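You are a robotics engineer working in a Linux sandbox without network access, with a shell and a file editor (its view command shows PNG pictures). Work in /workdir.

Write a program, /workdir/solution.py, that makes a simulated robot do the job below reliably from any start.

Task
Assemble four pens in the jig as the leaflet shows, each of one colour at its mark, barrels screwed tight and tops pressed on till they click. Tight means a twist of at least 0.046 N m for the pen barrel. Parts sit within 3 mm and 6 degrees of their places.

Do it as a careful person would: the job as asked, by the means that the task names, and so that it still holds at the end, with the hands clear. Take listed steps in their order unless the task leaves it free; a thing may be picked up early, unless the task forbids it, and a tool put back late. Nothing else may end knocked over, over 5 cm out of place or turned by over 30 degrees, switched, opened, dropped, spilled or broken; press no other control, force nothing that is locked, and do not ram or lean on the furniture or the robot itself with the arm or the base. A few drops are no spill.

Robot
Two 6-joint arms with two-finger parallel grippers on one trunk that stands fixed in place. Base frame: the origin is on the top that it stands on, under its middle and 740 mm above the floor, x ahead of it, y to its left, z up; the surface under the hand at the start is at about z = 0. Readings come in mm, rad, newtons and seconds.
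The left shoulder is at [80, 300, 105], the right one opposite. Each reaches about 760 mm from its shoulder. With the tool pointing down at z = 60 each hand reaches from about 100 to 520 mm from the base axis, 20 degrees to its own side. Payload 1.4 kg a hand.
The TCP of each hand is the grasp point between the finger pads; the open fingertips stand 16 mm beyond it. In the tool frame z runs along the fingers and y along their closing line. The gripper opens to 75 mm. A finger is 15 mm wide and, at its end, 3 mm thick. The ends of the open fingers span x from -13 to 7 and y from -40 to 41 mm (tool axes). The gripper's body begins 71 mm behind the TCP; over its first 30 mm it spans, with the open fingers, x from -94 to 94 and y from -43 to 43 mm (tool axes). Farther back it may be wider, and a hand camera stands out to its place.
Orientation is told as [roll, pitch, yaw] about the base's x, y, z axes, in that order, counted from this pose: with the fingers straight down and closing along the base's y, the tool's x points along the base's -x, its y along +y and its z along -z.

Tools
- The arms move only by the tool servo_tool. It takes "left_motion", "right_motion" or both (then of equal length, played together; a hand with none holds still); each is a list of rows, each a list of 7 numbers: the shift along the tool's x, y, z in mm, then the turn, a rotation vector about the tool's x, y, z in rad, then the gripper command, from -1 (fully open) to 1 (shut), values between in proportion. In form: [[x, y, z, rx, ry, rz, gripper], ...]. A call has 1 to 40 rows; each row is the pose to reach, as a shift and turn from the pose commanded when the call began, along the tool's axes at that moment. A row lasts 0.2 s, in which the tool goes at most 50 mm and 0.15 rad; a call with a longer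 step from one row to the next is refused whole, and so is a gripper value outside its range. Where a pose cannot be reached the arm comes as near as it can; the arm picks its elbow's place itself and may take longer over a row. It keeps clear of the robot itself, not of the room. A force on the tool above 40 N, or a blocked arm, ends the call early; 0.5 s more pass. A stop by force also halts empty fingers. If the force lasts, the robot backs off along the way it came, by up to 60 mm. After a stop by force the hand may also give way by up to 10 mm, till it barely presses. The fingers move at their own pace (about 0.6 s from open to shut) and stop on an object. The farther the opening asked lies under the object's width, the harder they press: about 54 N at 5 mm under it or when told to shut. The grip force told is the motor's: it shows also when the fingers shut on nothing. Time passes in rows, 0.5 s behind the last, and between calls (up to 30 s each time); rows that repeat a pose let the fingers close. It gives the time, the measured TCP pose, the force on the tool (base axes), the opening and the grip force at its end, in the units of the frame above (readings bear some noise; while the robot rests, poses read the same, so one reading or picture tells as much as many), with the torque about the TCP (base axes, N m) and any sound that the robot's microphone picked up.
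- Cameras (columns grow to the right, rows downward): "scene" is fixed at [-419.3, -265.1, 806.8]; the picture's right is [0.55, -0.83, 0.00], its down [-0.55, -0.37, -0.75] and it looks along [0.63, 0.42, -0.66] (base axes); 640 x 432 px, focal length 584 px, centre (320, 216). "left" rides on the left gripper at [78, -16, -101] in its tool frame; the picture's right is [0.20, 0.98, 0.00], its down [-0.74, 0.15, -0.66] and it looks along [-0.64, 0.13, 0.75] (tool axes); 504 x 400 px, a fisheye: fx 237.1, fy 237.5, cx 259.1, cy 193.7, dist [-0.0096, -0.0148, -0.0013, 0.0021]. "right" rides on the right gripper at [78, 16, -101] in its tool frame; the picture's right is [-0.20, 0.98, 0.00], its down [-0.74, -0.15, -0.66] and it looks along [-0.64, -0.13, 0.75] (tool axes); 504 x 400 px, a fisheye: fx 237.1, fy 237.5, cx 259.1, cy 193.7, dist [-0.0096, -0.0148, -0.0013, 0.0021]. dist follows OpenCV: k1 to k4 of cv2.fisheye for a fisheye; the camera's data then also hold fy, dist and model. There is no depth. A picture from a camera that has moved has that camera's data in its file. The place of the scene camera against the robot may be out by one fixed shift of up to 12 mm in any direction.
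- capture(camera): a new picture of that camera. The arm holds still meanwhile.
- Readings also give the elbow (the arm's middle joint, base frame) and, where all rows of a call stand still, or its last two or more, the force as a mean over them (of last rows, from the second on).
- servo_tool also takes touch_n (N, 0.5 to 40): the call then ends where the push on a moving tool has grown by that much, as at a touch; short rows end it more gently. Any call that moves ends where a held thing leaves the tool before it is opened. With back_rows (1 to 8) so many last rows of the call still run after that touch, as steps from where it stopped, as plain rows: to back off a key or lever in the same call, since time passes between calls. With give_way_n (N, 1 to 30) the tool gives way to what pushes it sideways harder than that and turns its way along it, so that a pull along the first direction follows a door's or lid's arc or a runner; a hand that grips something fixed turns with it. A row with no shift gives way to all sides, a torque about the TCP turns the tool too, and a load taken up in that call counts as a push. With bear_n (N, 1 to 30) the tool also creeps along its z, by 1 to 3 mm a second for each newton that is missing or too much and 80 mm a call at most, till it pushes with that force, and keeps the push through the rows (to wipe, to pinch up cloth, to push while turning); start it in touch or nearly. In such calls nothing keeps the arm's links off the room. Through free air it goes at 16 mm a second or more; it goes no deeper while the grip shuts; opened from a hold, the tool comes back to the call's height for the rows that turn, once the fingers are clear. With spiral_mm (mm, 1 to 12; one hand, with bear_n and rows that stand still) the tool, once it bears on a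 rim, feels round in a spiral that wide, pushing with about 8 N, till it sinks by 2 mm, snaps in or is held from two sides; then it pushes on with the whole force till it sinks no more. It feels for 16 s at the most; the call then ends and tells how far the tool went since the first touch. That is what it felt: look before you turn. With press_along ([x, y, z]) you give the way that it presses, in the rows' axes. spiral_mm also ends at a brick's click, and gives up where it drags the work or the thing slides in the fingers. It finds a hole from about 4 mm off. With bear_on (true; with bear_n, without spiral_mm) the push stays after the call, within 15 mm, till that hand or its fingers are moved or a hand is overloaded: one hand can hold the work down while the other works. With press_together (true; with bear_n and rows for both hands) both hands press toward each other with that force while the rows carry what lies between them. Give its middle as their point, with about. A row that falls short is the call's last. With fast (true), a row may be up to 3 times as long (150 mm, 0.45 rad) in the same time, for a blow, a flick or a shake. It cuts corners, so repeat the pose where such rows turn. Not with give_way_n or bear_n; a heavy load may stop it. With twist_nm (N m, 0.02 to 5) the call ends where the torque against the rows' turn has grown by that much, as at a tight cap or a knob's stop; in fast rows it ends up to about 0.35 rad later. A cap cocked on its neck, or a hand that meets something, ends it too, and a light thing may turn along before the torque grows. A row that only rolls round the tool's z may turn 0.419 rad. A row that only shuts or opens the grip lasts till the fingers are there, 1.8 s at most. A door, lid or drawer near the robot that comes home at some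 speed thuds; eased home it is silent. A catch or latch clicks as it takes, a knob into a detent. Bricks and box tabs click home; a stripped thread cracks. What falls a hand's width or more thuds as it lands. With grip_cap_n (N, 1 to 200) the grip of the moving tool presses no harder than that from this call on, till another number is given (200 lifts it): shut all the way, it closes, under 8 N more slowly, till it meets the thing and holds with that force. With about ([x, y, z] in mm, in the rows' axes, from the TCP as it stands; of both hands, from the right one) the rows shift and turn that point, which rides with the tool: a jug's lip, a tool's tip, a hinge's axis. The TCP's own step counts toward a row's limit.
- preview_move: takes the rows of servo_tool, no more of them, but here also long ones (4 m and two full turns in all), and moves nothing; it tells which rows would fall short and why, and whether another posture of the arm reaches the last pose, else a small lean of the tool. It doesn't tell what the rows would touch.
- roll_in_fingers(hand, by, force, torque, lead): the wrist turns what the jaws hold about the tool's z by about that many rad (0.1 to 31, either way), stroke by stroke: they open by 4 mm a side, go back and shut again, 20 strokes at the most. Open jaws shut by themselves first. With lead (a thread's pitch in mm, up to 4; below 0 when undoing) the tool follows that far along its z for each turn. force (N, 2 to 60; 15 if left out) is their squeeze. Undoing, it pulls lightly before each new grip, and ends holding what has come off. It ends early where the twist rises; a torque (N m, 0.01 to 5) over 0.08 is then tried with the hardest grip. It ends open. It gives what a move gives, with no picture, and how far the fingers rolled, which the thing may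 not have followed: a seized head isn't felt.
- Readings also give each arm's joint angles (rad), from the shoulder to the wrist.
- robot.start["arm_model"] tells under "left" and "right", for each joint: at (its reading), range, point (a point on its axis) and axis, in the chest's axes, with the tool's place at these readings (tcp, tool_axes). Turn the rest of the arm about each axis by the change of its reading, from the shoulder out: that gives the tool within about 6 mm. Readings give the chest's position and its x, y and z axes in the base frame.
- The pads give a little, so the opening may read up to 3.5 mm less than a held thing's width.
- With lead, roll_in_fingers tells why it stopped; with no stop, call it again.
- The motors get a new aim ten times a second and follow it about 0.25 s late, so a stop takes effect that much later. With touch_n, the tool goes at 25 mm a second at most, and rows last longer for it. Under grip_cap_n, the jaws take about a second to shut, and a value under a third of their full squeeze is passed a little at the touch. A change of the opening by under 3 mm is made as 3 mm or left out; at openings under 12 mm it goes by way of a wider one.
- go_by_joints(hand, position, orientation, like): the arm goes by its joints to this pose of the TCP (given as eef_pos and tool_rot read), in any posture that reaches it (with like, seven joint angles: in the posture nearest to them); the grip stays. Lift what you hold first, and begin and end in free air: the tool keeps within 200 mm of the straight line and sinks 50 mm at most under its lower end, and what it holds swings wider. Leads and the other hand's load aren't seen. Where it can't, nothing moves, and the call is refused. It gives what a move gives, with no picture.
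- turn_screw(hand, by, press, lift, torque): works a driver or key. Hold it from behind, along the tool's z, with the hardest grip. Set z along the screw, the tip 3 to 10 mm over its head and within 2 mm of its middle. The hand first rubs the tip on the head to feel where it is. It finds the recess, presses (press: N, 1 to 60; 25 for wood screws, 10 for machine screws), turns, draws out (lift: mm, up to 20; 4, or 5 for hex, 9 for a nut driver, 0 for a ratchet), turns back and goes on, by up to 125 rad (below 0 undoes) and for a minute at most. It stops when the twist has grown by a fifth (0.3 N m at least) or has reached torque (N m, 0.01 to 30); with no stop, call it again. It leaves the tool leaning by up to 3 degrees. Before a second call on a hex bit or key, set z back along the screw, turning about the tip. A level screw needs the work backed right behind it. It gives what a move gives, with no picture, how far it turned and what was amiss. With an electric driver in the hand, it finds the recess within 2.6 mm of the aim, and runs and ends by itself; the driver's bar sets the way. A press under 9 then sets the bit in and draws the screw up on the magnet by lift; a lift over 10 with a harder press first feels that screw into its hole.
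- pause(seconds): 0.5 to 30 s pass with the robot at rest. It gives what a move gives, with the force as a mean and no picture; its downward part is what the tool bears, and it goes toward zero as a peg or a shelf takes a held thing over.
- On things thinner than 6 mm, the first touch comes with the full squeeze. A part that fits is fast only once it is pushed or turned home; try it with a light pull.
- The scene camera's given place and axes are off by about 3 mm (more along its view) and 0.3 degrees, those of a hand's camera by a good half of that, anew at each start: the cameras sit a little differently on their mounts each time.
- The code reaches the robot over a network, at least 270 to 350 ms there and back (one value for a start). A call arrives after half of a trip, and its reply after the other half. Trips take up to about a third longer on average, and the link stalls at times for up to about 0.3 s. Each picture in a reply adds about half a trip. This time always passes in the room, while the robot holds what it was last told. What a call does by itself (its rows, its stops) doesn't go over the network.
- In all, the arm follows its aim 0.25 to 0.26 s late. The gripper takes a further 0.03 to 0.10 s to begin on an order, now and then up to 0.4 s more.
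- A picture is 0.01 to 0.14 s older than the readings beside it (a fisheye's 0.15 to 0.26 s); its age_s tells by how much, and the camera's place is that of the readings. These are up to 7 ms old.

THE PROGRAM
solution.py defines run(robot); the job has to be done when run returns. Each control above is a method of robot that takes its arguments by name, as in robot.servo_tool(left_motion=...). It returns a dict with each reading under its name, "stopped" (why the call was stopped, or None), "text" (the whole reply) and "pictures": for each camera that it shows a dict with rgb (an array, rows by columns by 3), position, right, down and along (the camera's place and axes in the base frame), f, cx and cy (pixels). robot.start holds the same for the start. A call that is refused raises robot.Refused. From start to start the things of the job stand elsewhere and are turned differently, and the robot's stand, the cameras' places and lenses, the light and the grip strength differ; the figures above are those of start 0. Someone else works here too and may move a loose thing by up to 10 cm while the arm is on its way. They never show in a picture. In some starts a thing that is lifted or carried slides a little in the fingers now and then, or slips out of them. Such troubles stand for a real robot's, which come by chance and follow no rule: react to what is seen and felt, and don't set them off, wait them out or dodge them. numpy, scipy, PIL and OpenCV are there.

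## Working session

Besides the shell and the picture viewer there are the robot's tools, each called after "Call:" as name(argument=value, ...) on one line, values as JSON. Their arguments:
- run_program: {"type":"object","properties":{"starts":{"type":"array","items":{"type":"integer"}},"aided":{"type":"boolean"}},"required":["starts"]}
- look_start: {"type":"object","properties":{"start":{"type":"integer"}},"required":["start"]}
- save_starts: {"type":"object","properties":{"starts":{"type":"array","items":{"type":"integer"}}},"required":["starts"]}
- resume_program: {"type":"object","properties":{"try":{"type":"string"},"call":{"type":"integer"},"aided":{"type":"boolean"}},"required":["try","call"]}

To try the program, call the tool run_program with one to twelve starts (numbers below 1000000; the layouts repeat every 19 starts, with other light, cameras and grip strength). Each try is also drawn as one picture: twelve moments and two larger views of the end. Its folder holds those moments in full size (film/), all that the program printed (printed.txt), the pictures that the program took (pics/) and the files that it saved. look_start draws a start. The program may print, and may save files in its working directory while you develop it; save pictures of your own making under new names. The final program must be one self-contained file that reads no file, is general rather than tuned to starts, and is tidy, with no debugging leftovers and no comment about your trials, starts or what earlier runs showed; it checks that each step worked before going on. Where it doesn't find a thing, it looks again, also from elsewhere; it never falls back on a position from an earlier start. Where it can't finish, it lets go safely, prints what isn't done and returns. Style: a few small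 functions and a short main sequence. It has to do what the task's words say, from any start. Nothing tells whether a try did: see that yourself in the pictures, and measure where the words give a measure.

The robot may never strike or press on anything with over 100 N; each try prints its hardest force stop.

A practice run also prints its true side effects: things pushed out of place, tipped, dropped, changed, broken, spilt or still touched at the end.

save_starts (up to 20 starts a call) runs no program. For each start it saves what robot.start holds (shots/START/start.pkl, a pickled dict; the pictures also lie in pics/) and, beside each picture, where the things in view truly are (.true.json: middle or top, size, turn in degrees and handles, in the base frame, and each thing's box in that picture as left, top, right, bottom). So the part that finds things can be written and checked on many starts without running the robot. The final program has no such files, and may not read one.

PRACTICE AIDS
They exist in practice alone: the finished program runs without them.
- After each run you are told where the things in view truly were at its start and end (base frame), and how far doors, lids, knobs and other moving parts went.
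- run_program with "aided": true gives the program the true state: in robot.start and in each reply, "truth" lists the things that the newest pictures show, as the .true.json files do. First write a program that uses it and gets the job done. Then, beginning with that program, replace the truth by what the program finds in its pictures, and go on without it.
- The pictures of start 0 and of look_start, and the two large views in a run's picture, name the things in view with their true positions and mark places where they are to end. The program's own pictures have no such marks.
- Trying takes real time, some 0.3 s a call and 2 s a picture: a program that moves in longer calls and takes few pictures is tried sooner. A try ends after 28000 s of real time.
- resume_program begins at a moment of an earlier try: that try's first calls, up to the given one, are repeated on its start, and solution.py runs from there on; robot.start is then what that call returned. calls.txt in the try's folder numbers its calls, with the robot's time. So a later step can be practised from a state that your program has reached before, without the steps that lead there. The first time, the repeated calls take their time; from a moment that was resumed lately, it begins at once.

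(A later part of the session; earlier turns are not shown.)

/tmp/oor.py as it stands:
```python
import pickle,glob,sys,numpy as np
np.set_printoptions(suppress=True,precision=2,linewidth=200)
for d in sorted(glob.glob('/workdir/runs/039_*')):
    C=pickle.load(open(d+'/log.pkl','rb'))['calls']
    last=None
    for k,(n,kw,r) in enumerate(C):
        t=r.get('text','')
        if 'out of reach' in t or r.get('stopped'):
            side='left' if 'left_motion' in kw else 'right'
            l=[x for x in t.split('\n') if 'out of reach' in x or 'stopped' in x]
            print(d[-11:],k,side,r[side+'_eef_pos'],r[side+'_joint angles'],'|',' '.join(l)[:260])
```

Call:
run_program(starts=[3,8,9,11,13,22,6,12], aided=true)

```text
start 3: the program ran to its end; ended at 826 s after 294 calls; force stops 0; side effects: none; picture: runs/039_start3/film.png
truly, at the start (base frame, mm): pen grip middle [255.0, 205.0, 33.0], turned -90.0 degrees; ink refill middle [204.0, 264.0, 52.0], turned -90.0 degrees; ink refill middle [304.0, 264.0, 52.0], turned -90.0 degrees; pen grip middle [305.0, 205.0, 33.0], turned -70.0 degrees; ink refill middle [254.0, 264.0, 52.0], turned -90.0 degrees; pen barrel middle [305.0, -160.0, 38.0], turned -90.0 degrees; pen top middle [155.0, -232.0, 42.0], turned -90.0 degrees; pen barrel middle [205.0, -160.0, 38.0], turned -90.0 degrees; pen top middle [255.0, -232.0, 42.0], turned -90.0 degrees; pen barrel middle [255.0, -160.0, 38.0], turned -90.0 degrees; pen top middle [205.0, -232.0, 42.0], turned -90.0 degrees; pen barrel middle [155.0, -160.0, 38.0], turned -90.0 degrees; pen top middle [305.0, -232.0, 42.0], turned -90.0 degrees; large thumb nut middle [230.0, 430.0, 16.0], turned 90.0 degrees; leaflet middle [491.0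, -51.0, 133.0], turned -87.0 degrees; large thumb nut middle [170.0, 430.0, 16.0], turned 90.0 degrees
truly, at the end (base frame, mm): pen grip middle [254.0, 206.0, 33.0], turned -87.0 degrees; ink refill middle [204.0, 264.0, 52.0], turned -90.0 degrees; pen grip middle [180.0, 48.0, 34.0], turned -150.0 degrees; pen grip middle [306.0, 204.0, 33.0], turned -69.0 degrees; ink refill middle [154.0, 264.0, 52.0], turned -90.0 degrees; pen grip middle [205.0, 205.0, 33.0], turned -60.0 degrees; ink refill middle [254.0, 264.0, 52.0], turned -90.0 degrees; pen barrel middle [305.0, -160.0, 38.0], turned -90.0 degrees; pen top middle [155.0, -232.0, 42.0], turned -90.0 degrees; pen barrel middle [180.0, 48.0, 94.0], turned 144.0 degrees; pen top middle [255.0, -232.0, 42.0], turned -90.0 degrees; pen barrel middle [255.0, -160.0, 38.0], turned -90.0 degrees; pen top middle [205.0, -232.0, 42.0], turned -90.0 degrees; pen barrel middle [155.0, -160.0, 38.0], turned -90.0 degrees; pen top middle [305.0, -232.0, 42.0], turned -90.0 degrees; large thumb nut middle [230.0, 430.0, 16.0], turned 90.0 degrees
28:DROP red grip [163. 152. 188.]; 28:red grip: let fall; 42:red grip: found again; 116:OK red grip; 130:DROP red refill [281. 170. 217.]; 130:red refill: let fall; 146:red refill: found again; 221:OK red refill; 237:DROP red barrel [219. -77. 215.]; 237:red barrel: let fall; 252:red barrel: found again; 290:OK red barrel | real 567

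start 8: the program ran to its end; ended at 961 s after 346 calls; force stops 0; side effects: none; picture: runs/039_start8/film.png
truly, at the start (base frame, mm): pen grip middle [355.0, 155.0, 33.0], turned -90.0 degrees; ink refill middle [304.0, 214.0, 52.0], turned -90.0 degrees; pen grip middle [255.0, 155.0, 33.0], turned -80.0 degrees; ink refill middle [404.0, 214.0, 52.0], turned -90.0 degrees; pen grip middle [405.0, 155.0, 33.0], turned -70.0 degrees; ink refill middle [254.0, 214.0, 52.0], turned -90.0 degrees; pen grip middle [305.0, 155.0, 33.0], turned -60.0 degrees; ink refill middle [354.0, 214.0, 52.0], turned -90.0 degrees; pen barrel middle [405.0, -210.0, 38.0], turned -90.0 degrees; pen top middle [255.0, -282.0, 42.0], turned -90.0 degrees; pen barrel middle [305.0, -210.0, 38.0], turned -90.0 degrees; pen top middle [355.0, -282.0, 42.0], turned -90.0 degrees; pen barrel middle [355.0, -210.0, 38.0], turned -90.0 degrees; pen top middle [305.0, -282.0, 42.0], turned -90.0 degrees; pen barrel middle [255.0, -210.0, 38.0], turned -90.0 degrees; pen top middle [405.0, -282.0, 42.0], turned -90.0 degrees
truly, at the end (base frame, mm): pen grip middle [355.0, 155.0, 33.0], turned -90.0 degrees; ink refill middle [304.0, 214.0, 52.0], turned -90.0 degrees; pen grip middle [255.0, 155.0, 33.0], turned -80.0 degrees; ink refill middle [404.0, 214.0, 52.0], turned -90.0 degrees; pen grip middle [280.0, -58.0, 34.0], turned 93.0 degrees; pen grip middle [305.0, 155.0, 33.0], turned -60.0 degrees; ink refill middle [354.0, 214.0, 52.0], turned -90.0 degrees; pen barrel middle [405.0, -210.0, 38.0], turned -90.0 degrees; pen top middle [255.0, -282.0, 42.0], turned -90.0 degrees; pen barrel middle [305.0, -210.0, 38.0], turned -90.0 degrees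; pen top middle [355.0, -282.0, 42.0], turned -90.0 degrees; pen barrel middle [281.0, -58.0, 94.0], turned 133.0 degrees; pen top middle [305.0, -282.0, 42.0], turned -90.0 degrees; pen barrel middle [255.0, -210.0, 38.0], turned -90.0 degrees; pen top middle [405.0, -282.0, 42.0], turned -90.0 degrees; large thumb nut middle [270.0, 380.0, 16.0], turned 90.0 degrees
32:DROP green grip [284. -65. 176.]; 32:green grip: let fall; 53:green grip: found again; 123:OK green grip; 145:DROP green refill [294. -30. 227.]; 145:green refill: let fall; 162:green refill: found again; 193:OK green refill; 211:DROP green barrel [ 340. -152.  207.]; 211:green barrel: let fall; 227:green barrel: found again; 242:green barrel: it is not where it was seen; 254:green barrel: found again; 342:OK green barrel | real 666

start 9: the program ran to its end; ended at 732 s after 275 calls; force stops 0; side effects: none; picture: runs/039_start9/film.png
truly, at the start (base frame, mm): pen grip middle [305.0, 205.0, 33.0], turned -90.0 degrees; ink refill middle [254.0, 264.0, 52.0], turned -90.0 degrees; pen grip middle [205.0, 205.0, 33.0], turned -80.0 degrees; ink refill middle [354.0, 264.0, 52.0], turned -90.0 degrees; pen grip middle [355.0, 205.0, 33.0], turned -70.0 degrees; ink refill middle [204.0, 264.0, 52.0], turned -90.0 degrees; pen grip middle [255.0, 205.0, 33.0], turned -60.0 degrees; ink refill middle [304.0, 264.0, 52.0], turned -90.0 degrees; pen barrel middle [355.0, -160.0, 38.0], turned -90.0 degrees; pen top middle [205.0, -232.0, 42.0], turned -90.0 degrees; pen barrel middle [255.0, -160.0, 38.0], turned -90.0 degrees; pen top middle [305.0, -232.0, 42.0], turned -90.0 degrees; pen barrel middle [305.0, -160.0, 38.0], turned -90.0 degrees; pen top middle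 [255.0, -232.0, 42.0], turned -90.0 degrees; pen barrel middle [205.0, -160.0, 38.0], turned -90.0 degrees; pen top middle [355.0, -232.0, 42.0], turned -90.0 degrees
truly, at the end (base frame, mm): pen grip middle [305.0, 203.0, 33.0], turned -90.0 degrees; ink refill middle [254.0, 264.0, 52.0], turned -90.0 degrees; pen grip middle [230.0, 48.0, 34.0], turned -90.0 degrees; ink refill middle [289.0, 210.0, 33.0], turned -64.0 degrees; pen grip middle [355.0, 205.0, 33.0], turned -70.0 degrees; ink refill middle [204.0, 264.0, 52.0], turned -90.0 degrees; pen grip middle [230.0, -64.0, 34.0], turned -149.0 degrees; pen barrel middle [355.0, -160.0, 38.0], turned -90.0 degrees; pen top middle [205.0, -232.0, 42.0], turned -90.0 degrees; pen barrel middle [255.0, -160.0, 38.0], turned -90.0 degrees; pen top middle [305.0, -232.0, 42.0], turned -90.0 degrees; pen barrel middle [305.0, -160.0, 38.0], turned -90.0 degrees; pen top middle [255.0, -232.0, 42.0], turned -90.0 degrees; pen barrel middle [232.0, -66.0, 94.0], turned 26.0 degrees; pen top middle [355.0, -232.0, 42.0], turned -90.0 degrees; large thumb nut middle [280.0, 430.0, 16.0], turned 90.0 degrees
26:DROP red grip [218. 144. 181.]; 26:red grip: let fall; 41:red grip: found again; 77:OK red grip; 91:DROP red refill [323. 172. 212.]; 91:red refill: let fall; 107:red refill: found again; 111:red refill: it lies where the fingers cannot get at it; 134:FAILED red refill; 212:DROP black barrel [224. -88. 207.]; 212:black barrel: let fall; 227:black barrel: found again; 272:OK black barrel | real 549

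start 11: the program ran to its end; ended at 907 s after 326 calls; force stops 0; side effects: none; picture: runs/039_start11/film.png
truly, at the start (base frame, mm): pen grip middle [305.0, 205.0, 33.0], turned -90.0 degrees; ink refill middle [254.0, 264.0, 52.0], turned -90.0 degrees; pen grip middle [205.0, 205.0, 33.0], turned -80.0 degrees; ink refill middle [354.0, 264.0, 52.0], turned -90.0 degrees; pen grip middle [355.0, 205.0, 33.0], turned -70.0 degrees; ink refill middle [204.0, 264.0, 52.0], turned -90.0 degrees; pen grip middle [255.0, 205.0, 33.0], turned -60.0 degrees; ink refill middle [304.0, 264.0, 52.0], turned -90.0 degrees; pen barrel middle [355.0, -160.0, 38.0], turned -90.0 degrees; pen top middle [205.0, -232.0, 42.0], turned -90.0 degrees; pen barrel middle [255.0, -160.0, 38.0], turned -90.0 degrees; pen top middle [305.0, -232.0, 42.0], turned -90.0 degrees; pen barrel middle [305.0, -160.0, 38.0], turned -90.0 degrees; pen top middle [255.0, -232.0, 42.0], turned -90.0 degrees; pen barrel middle [205.0, -160.0, 38.0], turned -90.0 degrees; pen top middle [355.0, -232.0, 42.0], turned -90.0 degrees
truly, at the end (base frame, mm): pen grip middle [305.0, 205.0, 33.0], turned -90.0 degrees; ink refill middle [254.0, 264.0, 52.0], turned -90.0 degrees; pen grip middle [205.0, 205.0, 33.0], turned -80.0 degrees; ink refill middle [354.0, 264.0, 52.0], turned -90.0 degrees; pen grip middle [355.0, 205.0, 33.0], turned -70.0 degrees; ink refill middle [204.0, 264.0, 52.0], turned -90.0 degrees; pen grip middle [230.0, -64.0, 34.0], turned -28.0 degrees; pen barrel middle [355.0, -160.0, 38.0], turned -90.0 degrees; pen top middle [205.0, -232.0, 42.0], turned -90.0 degrees; pen barrel middle [255.0, -160.0, 38.0], turned -90.0 degrees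; pen top middle [305.0, -232.0, 42.0], turned -90.0 degrees; pen barrel middle [305.0, -160.0, 38.0], turned -90.0 degrees; pen top middle [255.0, -232.0, 42.0], turned -90.0 degrees; pen barrel middle [231.0, -66.0, 94.0], turned 16.0 degrees; pen top middle [355.0, -232.0, 42.0], turned -90.0 degrees; large thumb nut middle [220.0, 430.0, 16.0], turned 90.0 degrees
32:DROP black grip [276.  70. 185.]; 32:black grip: let fall; 47:black grip: found again; 124:OK black grip; 144:DROP black refill [324. 166. 225.]; 144:black refill: let fall; 160:black refill: found again; 250:OK black refill; 265:DROP black barrel [229. -69. 203.]; 265:black barrel: let fall; 280:black barrel: found again; 322:OK black barrel | real 605

start 13: the program ran to its end; ended at 1416 s after 510 calls; force stops 0; side effects: none; picture: runs/039_start13/film.png
truly, at the start (base frame, mm): pen grip middle [305.0, 255.0, 33.0], turned -90.0 degrees; ink refill middle [254.0, 314.0, 52.0], turned -90.0 degrees; pen grip middle [205.0, 255.0, 33.0], turned -80.0 degrees; ink refill middle [354.0, 314.0, 52.0], turned -90.0 degrees; pen grip middle [355.0, 255.0, 33.0], turned -70.0 degrees; ink refill middle [204.0, 314.0, 52.0], turned -90.0 degrees; pen grip middle [255.0, 255.0, 33.0], turned -60.0 degrees; ink refill middle [304.0, 314.0, 52.0], turned -90.0 degrees; pen barrel middle [355.0, -110.0, 38.0], turned -90.0 degrees; pen top middle [205.0, -182.0, 42.0], turned -90.0 degrees; pen barrel middle [255.0, -110.0, 38.0], turned -90.0 degrees; pen top middle [305.0, -182.0, 42.0], turned -90.0 degrees; pen barrel middle [305.0, -110.0, 38.0], turned -90.0 degrees; pen top middle [255.0, -182.0, 42.0], turned -90.0 degrees; pen barrel middle [205.0, -110.0,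 38.0], turned -90.0 degrees; pen top middle [355.0, -182.0, 42.0], turned -90.0 degrees
truly, at the end (base frame, mm): pen grip middle [230.0, 154.0, 34.0], turned -90.0 degrees; pen grip middle [230.0, 98.0, 34.0], turned -30.0 degrees; ink refill middle [337.0, 29.0, 3.0], turned 160.0 degrees; pen grip middle [355.0, 255.0, 33.0], turned -70.0 degrees; ink refill middle [204.0, 314.0, 52.0], turned -90.0 degrees; pen grip middle [255.0, 255.0, 33.0], turned -60.0 degrees; ink refill middle [304.0, 314.0, 52.0], turned -90.0 degrees; pen barrel middle [230.0, 154.0, 94.0], turned -83.0 degrees; pen top middle [205.0, -182.0, 42.0], turned -90.0 degrees; pen barrel middle [255.0, -110.0, 38.0], turned -90.0 degrees; pen top middle [305.0, -182.0, 42.0], turned -90.0 degrees; pen barrel middle [305.0, -110.0, 38.0], turned -90.0 degrees; pen top middle [255.0, -182.0, 42.0], turned -90.0 degrees; pen barrel middle [205.0, -110.0, 38.0], turned -90.0 degrees; pen top middle [355.0, -182.0, 42.0], turned -90.0 degrees; large thumb nut middle [220.0, 480.0, 16.0], turned 90.0 degrees
26:DROP red grip [231. 110. 174.]; 26:red grip: let fall; 40:red grip: found again; 70:OK red grip; 84:DROP red refill [238. 109. 214.]; 84:red refill: let fall; 100:red refill: found again; 147:red refill: it is not where it was seen; 160:red refill: found again; 231:red refill: the hand does not come to rest at it; 263:red refill: it is not in the fingers; 298:red refill: the hand does not come to rest at it; 328:red refill: it is not in the fingers; 335:FAILED red refill; 406:DROP blue barrel [231. 151. 206.]; 406:blue barrel: let fall; 419:blue barrel: found again; 507:OK blue barrel | real 874

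start 22: the program ran to its end; ended at 1251 s after 535 calls; force stops 0; side effects: none; picture: runs/039_start22/film.png
truly, at the start (base frame, mm): pen grip middle [255.0, 205.0, 33.0], turned -90.0 degrees; pen grip middle [155.0, 205.0, 33.0], turned -80.0 degrees; ink refill middle [304.0, 264.0, 52.0], turned -90.0 degrees; pen grip middle [305.0, 205.0, 33.0], turned -70.0 degrees; pen grip middle [205.0, 205.0, 33.0], turned -60.0 degrees; ink refill middle [254.0, 264.0, 52.0], turned -90.0 degrees; pen barrel middle [305.0, -160.0, 38.0], turned -90.0 degrees; pen barrel middle [205.0, -160.0, 38.0], turned -90.0 degrees; pen top middle [255.0, -232.0, 42.0], turned -90.0 degrees; pen barrel middle [255.0, -160.0, 38.0], turned -90.0 degrees; pen top middle [205.0, -232.0, 42.0], turned -90.0 degrees; pen barrel middle [155.0, -160.0, 38.0], turned -90.0 degrees; pen top middle [305.0, -232.0, 42.0], turned -90.0 degrees; large thumb nut middle [230.0, 430.0, 16.0], turned 90.0 degrees; leaflet middle [491.0, -51.0, 133.0], turned -87.0 degrees; large thumb nut middle [170.0, 430.0, 16.0], turned 90.0 degrees
truly, at the end (base frame, mm): pen grip middle [255.0, 205.0, 33.0], turned -90.0 degrees; pen grip middle [180.0, 48.0, 34.0], turned -30.0 degrees; pen grip middle [180.0, -8.0, 34.0], turned -90.0 degrees; ink refill middle [209.0, 10.0, 6.0], turned -117.0 degrees; pen grip middle [379.0, 86.0, 6.0], turned -92.0 degrees; pen barrel middle [305.0, -160.0, 38.0], turned -90.0 degrees; pen top middle [155.0, -232.0, 42.0], turned -90.0 degrees; pen barrel middle [182.0, 47.0, 94.0], turned 111.0 degrees; pen top middle [255.0, -232.0, 42.0], turned -90.0 degrees; pen barrel middle [255.0, -160.0, 38.0], turned -90.0 degrees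; pen top middle [205.0, -232.0, 42.0], turned -90.0 degrees; pen barrel middle [155.0, -160.0, 38.0], turned -90.0 degrees; pen top middle [305.0, -232.0, 42.0], turned -90.0 degrees; leaflet middle [491.0, -51.0, 133.0], turned -87.0 degrees; clamp bar middle [360.0, 650.0, 22.0], turned -90.0 degrees
38:DROP black grip [211.   6. 189.]; 38:black grip: let fall; 54:black grip: found again; 84:black grip: the right arm did not get through: out of reach; 96:black grip: it is not where it was seen; 107:black grip: found again; 111:black grip: it lies where the fingers cannot get at it; 124:FAILED black grip; 173:DROP green refill [182.  -7. 216.]; 173:green refill: let fall; 191:green refill: found again; 221:green refill: it is not in the fingers; 364:FAILED green refill; 441:DROP red barrel [181.  45. 207.]; 441:red barrel: let fall; 455:red barrel: found again; 531:OK red barrel | real 858

start 6: the program ran to its end; ended at 1226 s after 509 calls; force stops 0; side effects: none; picture: runs/039_start6/film.png
truly, at the start (base frame, mm): pen grip middle [355.0, 305.0, 33.0], turned -90.0 degrees; ink refill middle [304.0, 364.0, 52.0], turned -90.0 degrees; pen grip middle [255.0, 305.0, 33.0], turned -80.0 degrees; ink refill middle [404.0, 364.0, 52.0], turned -90.0 degrees; pen grip middle [405.0, 305.0, 33.0], turned -70.0 degrees; ink refill middle [254.0, 364.0, 52.0], turned -90.0 degrees; pen grip middle [305.0, 305.0, 33.0], turned -60.0 degrees; ink refill middle [354.0, 364.0, 52.0], turned -90.0 degrees; pen barrel middle [405.0, -60.0, 38.0], turned -90.0 degrees; pen top middle [255.0, -132.0, 42.0], turned -90.0 degrees; pen barrel middle [305.0, -60.0, 38.0], turned -90.0 degrees; pen top middle [355.0, -132.0, 42.0], turned -90.0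 degrees; pen barrel middle [355.0, -60.0, 38.0], turned -90.0 degrees; pen top middle [305.0, -132.0, 42.0], turned -90.0 degrees; pen barrel middle [255.0, -60.0, 38.0], turned -90.0 degrees; pen top middle [405.0, -132.0, 42.0], turned -90.0 degrees
truly, at the end (base frame, mm): pen grip middle [355.0, 305.0, 33.0], turned -90.0 degrees; ink refill middle [304.0, 364.0, 52.0], turned -90.0 degrees; pen grip middle [280.0, 148.0, 34.0], turned 150.0 degrees; ink refill middle [375.0, 93.0, 3.0], turned -16.0 degrees; pen grip middle [405.0, 305.0, 33.0], turned -70.0 degrees; ink refill middle [254.0, 364.0, 52.0], turned -90.0 degrees; pen grip middle [280.0, 36.0, 34.0], turned -90.0 degrees; ink refill middle [279.0, 37.0, 67.0], turned -115.0 degrees; pen barrel middle [405.0, -60.0, 38.0], turned -90.0 degrees; pen top middle [255.0, -132.0, 42.0], turned -90.0 degrees; pen barrel middle [305.0, -60.0, 38.0], turned -90.0 degrees; pen top middle [355.0, -132.0, 42.0], turned -90.0 degrees; pen barrel middle [355.0, -60.0, 38.0], turned -90.0 degrees; pen top middle [305.0, -132.0, 42.0], turned -90.0 degrees; pen barrel middle [341.0, 9.0, 7.0], turned 92.0 degrees; pen top middle [405.0, -132.0, 42.0], turned -90.0 degrees
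37:DROP red grip [289. 173. 175.]; 37:red grip: let fall; 51:red grip: found again; 123:OK red grip; 137:DROP red refill [282. 130. 214.]; 137:red refill: let fall; 153:red refill: found again; 194:red refill: it lies where the fingers cannot get at it; 234:red refill: found again; 236:red refill: it lies where the fingers cannot get at it; 276:red refill: found again; 278:red refill: it lies where the fingers cannot get at it; 318:red refill: found again; 320:red refill: it lies where the fingers cannot get at it; 360:red refill: found again; 362:red refill: it lies where the fingers cannot get at it; 365:FAILED red refill; 439:DROP black barrel [257. -49. 211.]; 439:black barrel: let fall; 456:black barrel: found again; 466:black barrel: it lies where the fingers cannot get at it; 509:FAILED black barrel | real 861

start 12: the program ran to its end; ended at 719 s after 244 calls; force stops 0; side effects: none; picture: runs/039_start12/film.png
truly, at the start (base frame, mm): pen grip middle [355.0, 205.0, 33.0], turned -90.0 degrees; ink refill middle [304.0, 264.0, 52.0], turned -90.0 degrees; pen grip middle [255.0, 205.0, 33.0], turned -80.0 degrees; ink refill middle [404.0, 264.0, 52.0], turned -90.0 degrees; pen grip middle [405.0, 205.0, 33.0], turned -70.0 degrees; ink refill middle [254.0, 264.0, 52.0], turned -90.0 degrees; pen grip middle [305.0, 205.0, 33.0], turned -60.0 degrees; ink refill middle [354.0, 264.0, 52.0], turned -90.0 degrees; pen barrel middle [405.0, -160.0, 38.0], turned -90.0 degrees; pen top middle [255.0, -232.0, 42.0], turned -90.0 degrees; pen barrel middle [305.0, -160.0, 38.0], turned -90.0 degrees; pen top middle [355.0, -232.0, 42.0], turned -90.0 degrees; pen barrel middle [355.0, -160.0, 38.0], turned -90.0 degrees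; pen top middle [305.0, -232.0, 42.0], turned -90.0 degrees; pen barrel middle [255.0, -160.0, 38.0], turned -90.0 degrees; pen top middle [405.0, -232.0, 42.0], turned -90.0 degrees
truly, at the end (base frame, mm): pen grip middle [280.0, 104.0, 34.0], turned 153.0 degrees; pen grip middle [255.0, 205.0, 33.0], turned -80.0 degrees; ink refill middle [404.0, 264.0, 52.0], turned -90.0 degrees; pen grip middle [405.0, 205.0, 33.0], turned -70.0 degrees; ink refill middle [254.0, 264.0, 52.0], turned -90.0 degrees; pen grip middle [305.0, 205.0, 33.0], turned -60.0 degrees; ink refill middle [354.0, 264.0, 52.0], turned -90.0 degrees; pen barrel middle [280.0, 103.0, 94.0], turned -94.0 degrees; pen top middle [255.0, -232.0, 42.0], turned -90.0 degrees; pen barrel middle [305.0, -160.0, 38.0], turned -90.0 degrees; pen top middle [355.0, -232.0, 42.0], turned -90.0 degrees; pen barrel middle [355.0, -160.0, 38.0], turned -90.0 degrees; pen top middle [305.0, -232.0, 42.0], turned -90.0 degrees; pen barrel middle [255.0, -160.0, 38.0], turned -90.0 degrees; pen top middle [405.0, -232.0, 42.0], turned -90.0 degrees; large thumb nut middle [270.0, 430.0, 16.0], turned 90.0 degrees
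26:DROP blue grip [294. 107. 167.]; 26:blue grip: let fall; 41:blue grip: found again; 109:OK blue grip; 123:DROP blue refill [283.  97. 217.]; 123:blue refill: let fall; 138:blue refill: found again; 171:OK blue refill; 191:DROP blue barrel [388. -66. 209.]; 191:blue barrel: let fall; 204:blue barrel: found again; 241:OK blue barrel | real 519
```

```bash
cd /workdir/dev; cp solution_027.py /workdir/solution.py; sed -i 's/037_/039_/' /tmp/oor.py; python3 /tmp/oor.py | grep -v "would fall"
```

```text
039_start22 81 right [289.7, 45.7, 94.9] [1.124, 0.775, 0.0, 0.909, 1.496, 1.765, -0.646] | right hand out of reach, approached as far as the arm can: row 4 (row 4: the arm would meet the other arm; short by 3.0 mm and 0.0 rad)
039_start22 83 right [289.1, 44.8, 96.1] [1.126, 0.778, 0.0, 0.899, 1.51, 1.765, -0.648] | right hand out of reach, approached as far as the arm can: row 1 (row 1: the arm would meet the other arm; short by 8.0 mm and 0.017 rad)
```

```bash
cd /workdir/dev; grep -E "^(PICK_UP|SEARCH|red refill|black barrel|  spot|  PUT|  GRAB|  held|  truth scene)" /workdir/runs/039_start6/trace.txt | sed -n 12,75p | cut -c1-170; echo; grep -vE "^  truth (left|right)" /workdir/runs/039_start13/trace.txt | awk '/not where it was seen/{f=1} f' | grep -v settle | head -70 | cut -c1-210
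```

```text
  GRAB left 57.0 [36.97  0.   35.66] [385.1  94.9   6.9] dir 73 tilt 91
  held [36.18 -0.06 35.59] 13.9
red refill: let fall
  truth scene [('ink refill', [304.0, 364.0, 52.0], -90.0, 1), ('ink refill', [272.0, 183.0, 7.0], 79.0, 90), ('ink refill', [354.0, 364.0, 52.0], -90.0, 1)]
SEARCH red refill call 146 robot 440.7 real 391
  spot 1 0.84 [280.3 166.6   3.7] dir 166 tilt 90
  spot 3 0.85 [280.1 166.2   6.5] dir 166 tilt 91
red refill: found again
PICK_UP red refill call 155 robot 460.3 real 404
  GRAB left 74.0 [-83.07   0.    37.79] [280.1 166.2   6.5] dir 166 tilt 91
  held [-83.48  -0.17  37.41] 4.6
  PUT left [381.7  68.3   2.3] dir 72 tilt 90
SEARCH red refill call 184 robot 533.0 real 443
  spot 1 0.86 [379.8  73.5   3.5] dir 69 tilt 96
  spot 3 0.85 [377.1  73.    8. ] dir 68 tilt 98
red refill: found again
red refill: it lies where the fingers cannot get at it
  truth scene [('ink refill', [304.0, 364.0, 52.0], -90.0, 1), ('ink refill', [378.0, 94.0, 3.0], -15.0, 90), ('ink refill', [354.0, 364.0, 52.0], -90.0, 1)]
PICK_UP red refill call 197 robot None real 459
  GRAB left 90.0 [60.2  0.  13.2] [377.1  73.    8. ] dir 68 tilt 98
  held [58.73 -0.35 13.14] 4.8
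  PUT left [381.7  68.3   2.3] dir 72 tilt 90
SEARCH red refill call 226 robot 624.6 real 494
  spot 1 0.81 [379.7  72.1   4.2] dir 68 tilt 97
  spot 3 0.86 [376.9  71.    8.3] dir 67 tilt 99
red refill: found again
red refill: it lies where the fingers cannot get at it
  truth scene [('ink refill', [304.0, 364.0, 52.0], -90.0, 1), ('ink refill', [378.0, 92.0, 3.0], -16.0, 90), ('ink refill', [354.0, 364.0, 52.0], -90.0, 1)]
PICK_UP red refill call 239 robot None real 509
  GRAB left 90.0 [60.2  0.  13.2] [376.9  71.    8.3] dir 67 tilt 99
  held [60.09  0.07 13.26] 4.8
  PUT left [381.7  68.3   2.3] dir 72 tilt 90
SEARCH red refill call 268 robot 716.2 real 543
  spot 1 0.82 [378.4  72.6   3.7] dir 69 tilt 95
  spot 3 0.83 [375.1  72.1   9.1] dir 67 tilt 98
red refill: found again
red refill: it lies where the fingers cannot get at it
  truth scene [('ink refill', [304.0, 364.0, 52.0], -90.0, 1), ('ink refill', [377.0, 93.0, 3.0], -15.0, 90), ('ink refill', [354.0, 364.0, 52.0], -90.0, 1)]
PICK_UP red refill call 281 robot None real 558
  GRAB left 90.0 [60.2  0.  13.2] [375.1  72.1   9.1] dir 67 tilt 98
  held [60.35 -0.42 13.11] 4.6
  PUT left [381.7  68.3   2.3] dir 72 tilt 90
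SEARCH red refill call 310 robot 807.9 real 594
  spot 1 0.85 [377.4  71.9   3.8] dir 68 tilt 96
  spot 3 0.84 [374.5  71.2   8.6] dir 67 tilt 98
red refill: found again
red refill: it lies where the fingers cannot get at it
  truth scene [('ink refill', [304.0, 364.0, 52.0], -90.0, 1), ('ink refill', [376.0, 92.0, 3.0], -16.0, 90), ('ink refill', [354.0, 364.0, 52.0], -90.0, 1)]
PICK_UP red refill call 323 robot None real 609
  GRAB left 90.0 [60.2  0.  13.2] [374.5  71.2   8.6] dir 67 tilt 98
  held [61.   -0.12 13.25] 4.6
  PUT left [381.7  68.3   2.3] dir 72 tilt 90
SEARCH red refill call 352 robot 899.4 real 658
  spot 1 0.82 [376.9  73.4   4.3] dir 68 tilt 97
  spot 3 0.83 [373.8  72.6   9.3] dir 67 tilt 99
red refill: found again
red refill: it lies where the fingers cannot get at it
  truth scene [('ink refill', [304.0, 364.0, 52.0], -90.0, 1), ('ink refill', [375.0, 93.0, 3.0], -16.0, 90), ('ink refill', [354.0, 364.0, 52.0], -90.0, 1)]
black barrel: let fall
  truth scene [('pen barrel', [405.0, -60.0, 38.0], -90.0, 0), ('pen barrel', [305.0, -60.0, 38.0], -90.0, 0), ('pen barrel', [355.0, -60.0, 38.0], -90.0, 0), ('pen barre
SEARCH black barrel call 447 robot 1143.3 real 795
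  spot 1 0.84 [339.1 -11.    7.3] dir 179 tilt 90
  spot 3 0.88 [338.7 -10.7   6.9] dir 179 tilt 89
black barrel: found again

red refill: it is not where it was seen
  truth scene [('ink refill', [254.0, 314.0, 52.0], -90.0, 1), ('ink refill', [343.0, -17.0, 3.0], -19.0, 90), ('ink refill', [204.0, 314.0, 52.0], -90.0, 1), ('ink refill', [304.0, 314.0, 52.0], -90.0, 1)]
SEARCH red refill call 152 robot 415.8 real 317
  look 31 call 154 sup 0/602 miss [-55.54  50.68 134.81] foot 8.4 lean [0.35 0.93] off [ 10.  -1.   4.  -3.  10. -37.] sock  TRUE ([343.0, -17.0, 3.0], -19.0, 90, [-1.0, 6.0])
  spot 1 0.83 [342.6 -16.7   3.5] dir 68 tilt 95
  look 32 call 157 sup 0/273 miss [ 29.26  26.31 130.85] foot 8.4 lean [0.35 0.93] off [ 17.  18. -24.  32.  60.  26.] sock  TRUE ([343.0, -17.0, 3.0], -19.0, 90, [-1.0, 6.0])
  look 33 call 160 sup 0/425 miss [-26.64  82.99 138.08] foot 8.4 lean [0.35 0.93] off [  9.  -4.   6.  -3.   6. -39.] sock  TRUE ([343.0, -17.0, 3.0], -19.0, 90, [-1.0, 6.0])
  spot 3 0.88 [340.5 -17.4   7.6] dir 68 tilt 97
red refill: found again
PICK_UP red refill call 162 robot 454.3 real 335
  GRAB right 90.0 [60.2  0.  13.2] [340.5 -17.4   7.6] dir 68 tilt 97
  look 34 call 174 sup 41/314 miss [-27.62   2.21  49.4 ] foot 14.0 lean [0.35 0.93] off [  8.  -3.  12. -11.   8. -36.] sock  TRUE ([343.0, -17.0, 3.0], -19.0, 90, [-1.0, 6.0])
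  look 35 call 176 sup 35/250 miss [-26.32   2.48  12.52] foot 13.2 lean [0.35 0.93] off [  4.  -1.   8. -13.   9. -37.] sock  TRUE ([343.0, -17.0, 3.0], -19.0, 90, [-1.0, 6.0])
  look 36 call 178 sup 41/264 miss [-28.6   -1.42   8.72] foot 14.1 lean [0.34 0.93] off [  6.  -1.   9. -13.   9. -36.] sock  TRUE ([343.0, -17.0, 3.0], -19.0, 90, [-1.0, 6.0])
  look 37 call 180 sup 44/272 miss [-27.48   0.13  13.08] foot 13.6 lean [0.34 0.93] off [  5.   1.   8. -14.   6. -38.] sock  TRUE ([343.0, -17.0, 3.0], -19.0, 90, [-1.0, 6.0])
    lift -20.7 [344.23  -7.12   1.49] [-0.52 -1.02  9.78] [-2.9, -2.0, 2.3]
    grip (0, 20) 4.6 23.3
    lift 45 [350.97  -0.29  37.7 ] [1.62 0.6  2.85] [-3.2, -3.3, -0.3]
  held [59.9   0.16 12.97] 4.8
  PUT right [327.2  34.7   2.3] dir 72 tilt 90
  look 38 call 187 sup 3/186 miss [  81.86 -108.94  -20.22] lean [0.3  0.95] hold [-26.08   0.14   5.47] [-1.  0.] pen [-0.05  0.19] foot 43.8 TRUE ([327.0, 37.0, 42.0], -15.0, 83, [33.0, 52.0])
  look 39 call 189 sup 2/203 miss [  83.74 -110.32  -25.56] lean [0.32 0.95] hold [-26.09   0.1    5.4 ] [-1.  0.] pen [0.1  0.07] foot 38.4 TRUE ([330.0, 35.0, 37.0], -17.0, 83, [28.0, 47.0])
    grip (36,) 35.6 0.2
    lift 30 [330.94  45.02  29.18] [ 0.21 -0.07 -0.94] [-4.1, -5.8, -4.1]
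SEARCH red refill call 193 robot 531.5 real 381
  look 40 call 196 sup 0/579 miss [-53.    53.03 137.15] foot 2.3 lean [0.32 0.95] off [  9.   0.   3.  -3.   8. -39.] sock  TRUE ([328.0, 35.0, 3.0], -19.0, 90, [-1.0, 6.0])
  spot 1 0.75 [327.3  35.8   4.8] dir 69 tilt 97
  look 41 call 199 sup 0/332 miss [-10.78 -24.51 130.58] foot 2.3 lean [0.32 0.95] off [ 11.  13. -15.  24.  54.  23.] sock  TRUE ([328.0, 35.0, 3.0], -19.0, 90, [-1.0, 6.0])
  look 42 call 203 sup 0/281 miss [ 30.91  45.12 129.15] foot 2.3 lean [0.32 0.95] off [ 14.  15. -18.  28.  60.  26.] sock  TRUE ([328.0, 35.0, 3.0], -19.0, 90, [-1.0, 6.0])
  spot 3 0.91 [325.4  34.5   9.1] dir 68 tilt 99
red refill: found again
  GRAB left 57.0 [71.88  0.   62.72] [325.4  34.5   9.1] dir 68 tilt 99
  look 43 call 210 sup 51/178 miss [-26.34   9.99  39.67] foot 16.8 lean [0.34 0.93] off [  7.  21. -15.  27.  48.  24.] sock  TRUE ([328.0, 35.0, 3.0], -19.0, 90, [-1.0, 6.0])
  look 44 call 212 sup 45/159 miss [-10.19   6.25  17.87] foot 16.2 lean [0.34 0.93] off [  7.  33. -29.  42.  43.  22.] sock  TRUE ([328.0, 35.0, 3.0], -19.0, 90, [-1.0, 6.0])
  look 45 call 214 sup 44/166 miss [-10.28   6.    17.71] foot 16.0 lean [0.34 0.93] off [  7.  38. -36.  51.  43.  19.] sock  TRUE ([328.0, 35.0, 3.0], -19.0, 90, [-1.0, 6.0])
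  look 46 call 216 sup 44/166 miss [-10.46   6.04  17.51] foot 16.0 lean [0.34 0.93] off [  8.  41. -40.  56.  44.  18.] sock  TRUE ([328.0, 35.0, 3.0], -19.0, 90, [-1.0, 6.0])
  look 47 call 218 sup 43/166 miss [-9.94  5.9  16.78] foot 16.1 lean [0.35 0.93] off [  8.  43. -42.  58.  45.  19.] sock  TRUE ([328.0, 35.0, 3.0], -19.0, 90, [-1.0, 6.0])
  look 48 call 220 sup 44/164 miss [-10.    6.1  17. ] foot 16.0 lean [0.34 0.93] off [  8.  43. -43.  60.  44.  18.] sock  TRUE ([328.0, 35.0, 3.0], -19.0, 90, [-1.0, 6.0])
  look 49 call 222 sup 44/165 miss [-10.47   6.3   17.28] foot 16.0 lean [0.34 0.93] off [  9.  43. -43.  60.  43.  19.] sock  TRUE ([328.0, 35.0, 3.0], -19.0, 90, [-1.0, 6.0])
  look 50 call 224 sup 43/167 miss [-10.56   6.41  17.2 ] foot 16.0 lean [0.34 0.93] off [ 10.  41. -44.  63.  44.  19.] sock  TRUE ([328.0, 35.0, 3.0], -19.0, 90, [-1.0, 6.0])
  look 51 call 226 sup 43/165 miss [-10.46   6.42  17.32] foot 16.0 lean [0.35 0.92] off [  9.  41. -45.  63.  44.  19.] sock  TRUE ([328.0, 35.0, 3.0], -19.0, 90, [-1.0, 6.0])
  look 52 call 228 sup 43/166 miss [-10.39   6.4   17.29] foot 16.0 lean [0.35 0.93] off [ 10.  41. -44.  62.  42.  20.] sock  TRUE ([328.0, 35.0, 3.0], -19.0, 90, [-1.0, 6.0])
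  look 53 call 230 sup 43/167 miss [-10.59   6.39  17.31] foot 16.0 lean [0.35 0.92] off [  8.  41. -45.  63.  41.  18.] sock  TRUE ([328.0, 35.0, 3.0], -19.0, 90, [-1.0, 6.0])
red refill: the hand does not come to rest at it
  truth scene [('ink refill', [254.0, 314.0, 52.0], -90.0, 1), ('ink refill', [328.0, 35.0, 3.0], -19.0, 90), ('ink refill', [204.0, 314.0, 52.0], -90.0, 1), ('ink refill', [304.0, 314.0, 52.0], -90.0, 1)]
PICK_UP red refill call 236 robot 663.1 real 445
  GRAB left 57.0 [71.88  0.   62.72] [326.3  35.5   8.3] dir 69 tilt 99
  look 55 call 243 sup 45/187 miss [ -3.53 -11.22  14.14] foot 15.6 lean [0.3  0.94] off [ 12.  50. -43.  54.  48.  21.] sock  TRUE ([328.0, 35.0, 3.0], -19.0, 90, [-1.0, 6.0])
  look 56 call 245 sup 41/191 miss [ 0.53 -8.64 11.39] foot 15.6 lean [0.31 0.94] off [  9.  41. -38.  53.  46.  23.] sock  TRUE ([331.0, 33.0, 3.0], -18.0, 90, [-1.0, 7.0])
  look 57 call 247 sup 45/201 miss [ 2.59 -4.18  9.78] foot 15.2 lean [0.28 0.95] off [  7.  43. -37.  51.  45.  24.] sock  TRUE ([332.0, 32.0, 3.0], 162.0, 90, [-1.0, 6.0])
  look 58 call 249 sup 44/201 miss [ 3.28 -3.92  9.17] foot 15.2 lean [0.27 0.95] off [  7.  43. -38.  53.  47.  25.] sock  TRUE ([332.0, 32.0, 3.0], 163.0, 90, [-1.0, 6.0])
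  look 59 call 251 sup 45/197 miss [ 2.36 -3.5   9.69] foot 15.2 lean [0.28 0.95] off [  7.  43. -37.  52.  48.  23.] sock  TRUE ([332.0, 32.0, 3.0], 163.0, 90, [-1.0, 6.0])
  look 60 call 253 sup 51/189 miss [-0.74  2.17 10.17] foot 14.8 lean [0.27 0.95] off [  6.  44. -36.  51.  45.  22.] sock  TRUE ([332.0, 32.0, 3.0], 163.0, 90, [-1.0, 6.0])
  look 61 call 255 sup 42/201 miss [-3.35 -1.7   9.23] foot 15.0 lean [0.28 0.95] off [  9.  45. -38.  51.  46.  22.] sock  TRUE ([332.0, 32.0, 3.0], 163.0, 90, [-1.0, 6.0])
  look 62 call 257 sup 43/196 miss [-3.99 -2.73  9.58] foot 15.2 lean [0.28 0.95] off [ 11.  44. -36.  48.  47.  24.] sock  TRUE ([332.0, 32.0, 3.0], 163.0, 90, [-1.0, 6.0])
  look 63 call 259 sup 43/197 miss [-2.74 -1.48 12.5 ] foot 15.0 lean [0.27 0.95] off [  9.  43. -35.  47.  48.  25.] sock  TRUE ([332.0, 32.0, 3.0], 163.0, 90, [-1.0, 6.0])
  look 64 call 261 sup 44/200 miss [-4.16 -0.82 13.63] foot 14.3 lean [0.28 0.95] off [  8.  40. -33.  46.  47.  22.] sock  TRUE ([332.0, 32.0, 3.0], 163.0, 90, [-1.0, 6.0])
    lift -20.7 [340.98  68.42   5.78] [-0.22 -0.21 13.64] [-2.1, 1.3, 7.6]
    grip (0, 20) 0.0 42.6
red refill: it is not in the fingers
  truth scene [('ink refill', [254.0, 314.0, 52.0], -90.0, 1), ('ink refill', [332.0, 32.0, 3.0], 163.0, 90), ('ink refill', [204.0, 314.0, 52.0], -90.0, 1), ('ink refill', [304.0, 314.0, 52.0], -90.0, 1)]
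    grip (36,) 35.8 0.0
    lift 30 [343.23  66.78  21.91] [ 2.09 -1.75 -0.32] [2.7, 0.6, -0.9]
PICK_UP red refill call 270 robot 757.1 real 491
  GRAB left 57.0 [71.88  0.   62.72] [334.   31.3  10.7] dir 69 tilt 99
  look 66 call 277 sup 22/148 miss [-25.72  14.89  38.44] foot 17.7 lean [0.36 0.92] off [  3.  38. -23.  35.  39.  22.] sock  TRUE ([332.0, 32.0, 3.0], 163.0, 90, [-1.0, 6.0])
  look 67 call 279 sup 43/161 miss [-8.58  5.87 15.62] foot 17.6 lean [0.32 0.93] off [  9.  36. -35.  49.  44.  17.] sock  TRUE ([332.0, 32.0, 3.0], 163.0, 90, [-1.0, 6.0])
  look 68 call 281 sup 43/158 miss [-9.45  7.07 16.59] foot 17.9 lean [0.32 0.93] off [ 10.  39. -41.  56.  45.  16.] sock  TRUE ([332.0, 32.0, 3.0], 163.0, 90, [-1.0, 6.0])
  look 69 call 283 sup 43/158 miss [-9.81  7.15 16.79] foot 17.9 lean [0.32 0.93] off [ 11.  40. -43.  58.  48.  17.] sock  TRUE ([332.0, 32.0, 3.0], 163.0, 90, [-1.0, 6.0])
  look 70 call 285 sup 43/158 miss [-9.76  6.98 16.73] foot 17.9 lean [0.32 0.93] off [ 11.  41. -45.  63.  47.  14.] sock  TRUE ([332.0, 32.0, 3.0], 163.0, 90, [-1.0, 6.0])
```

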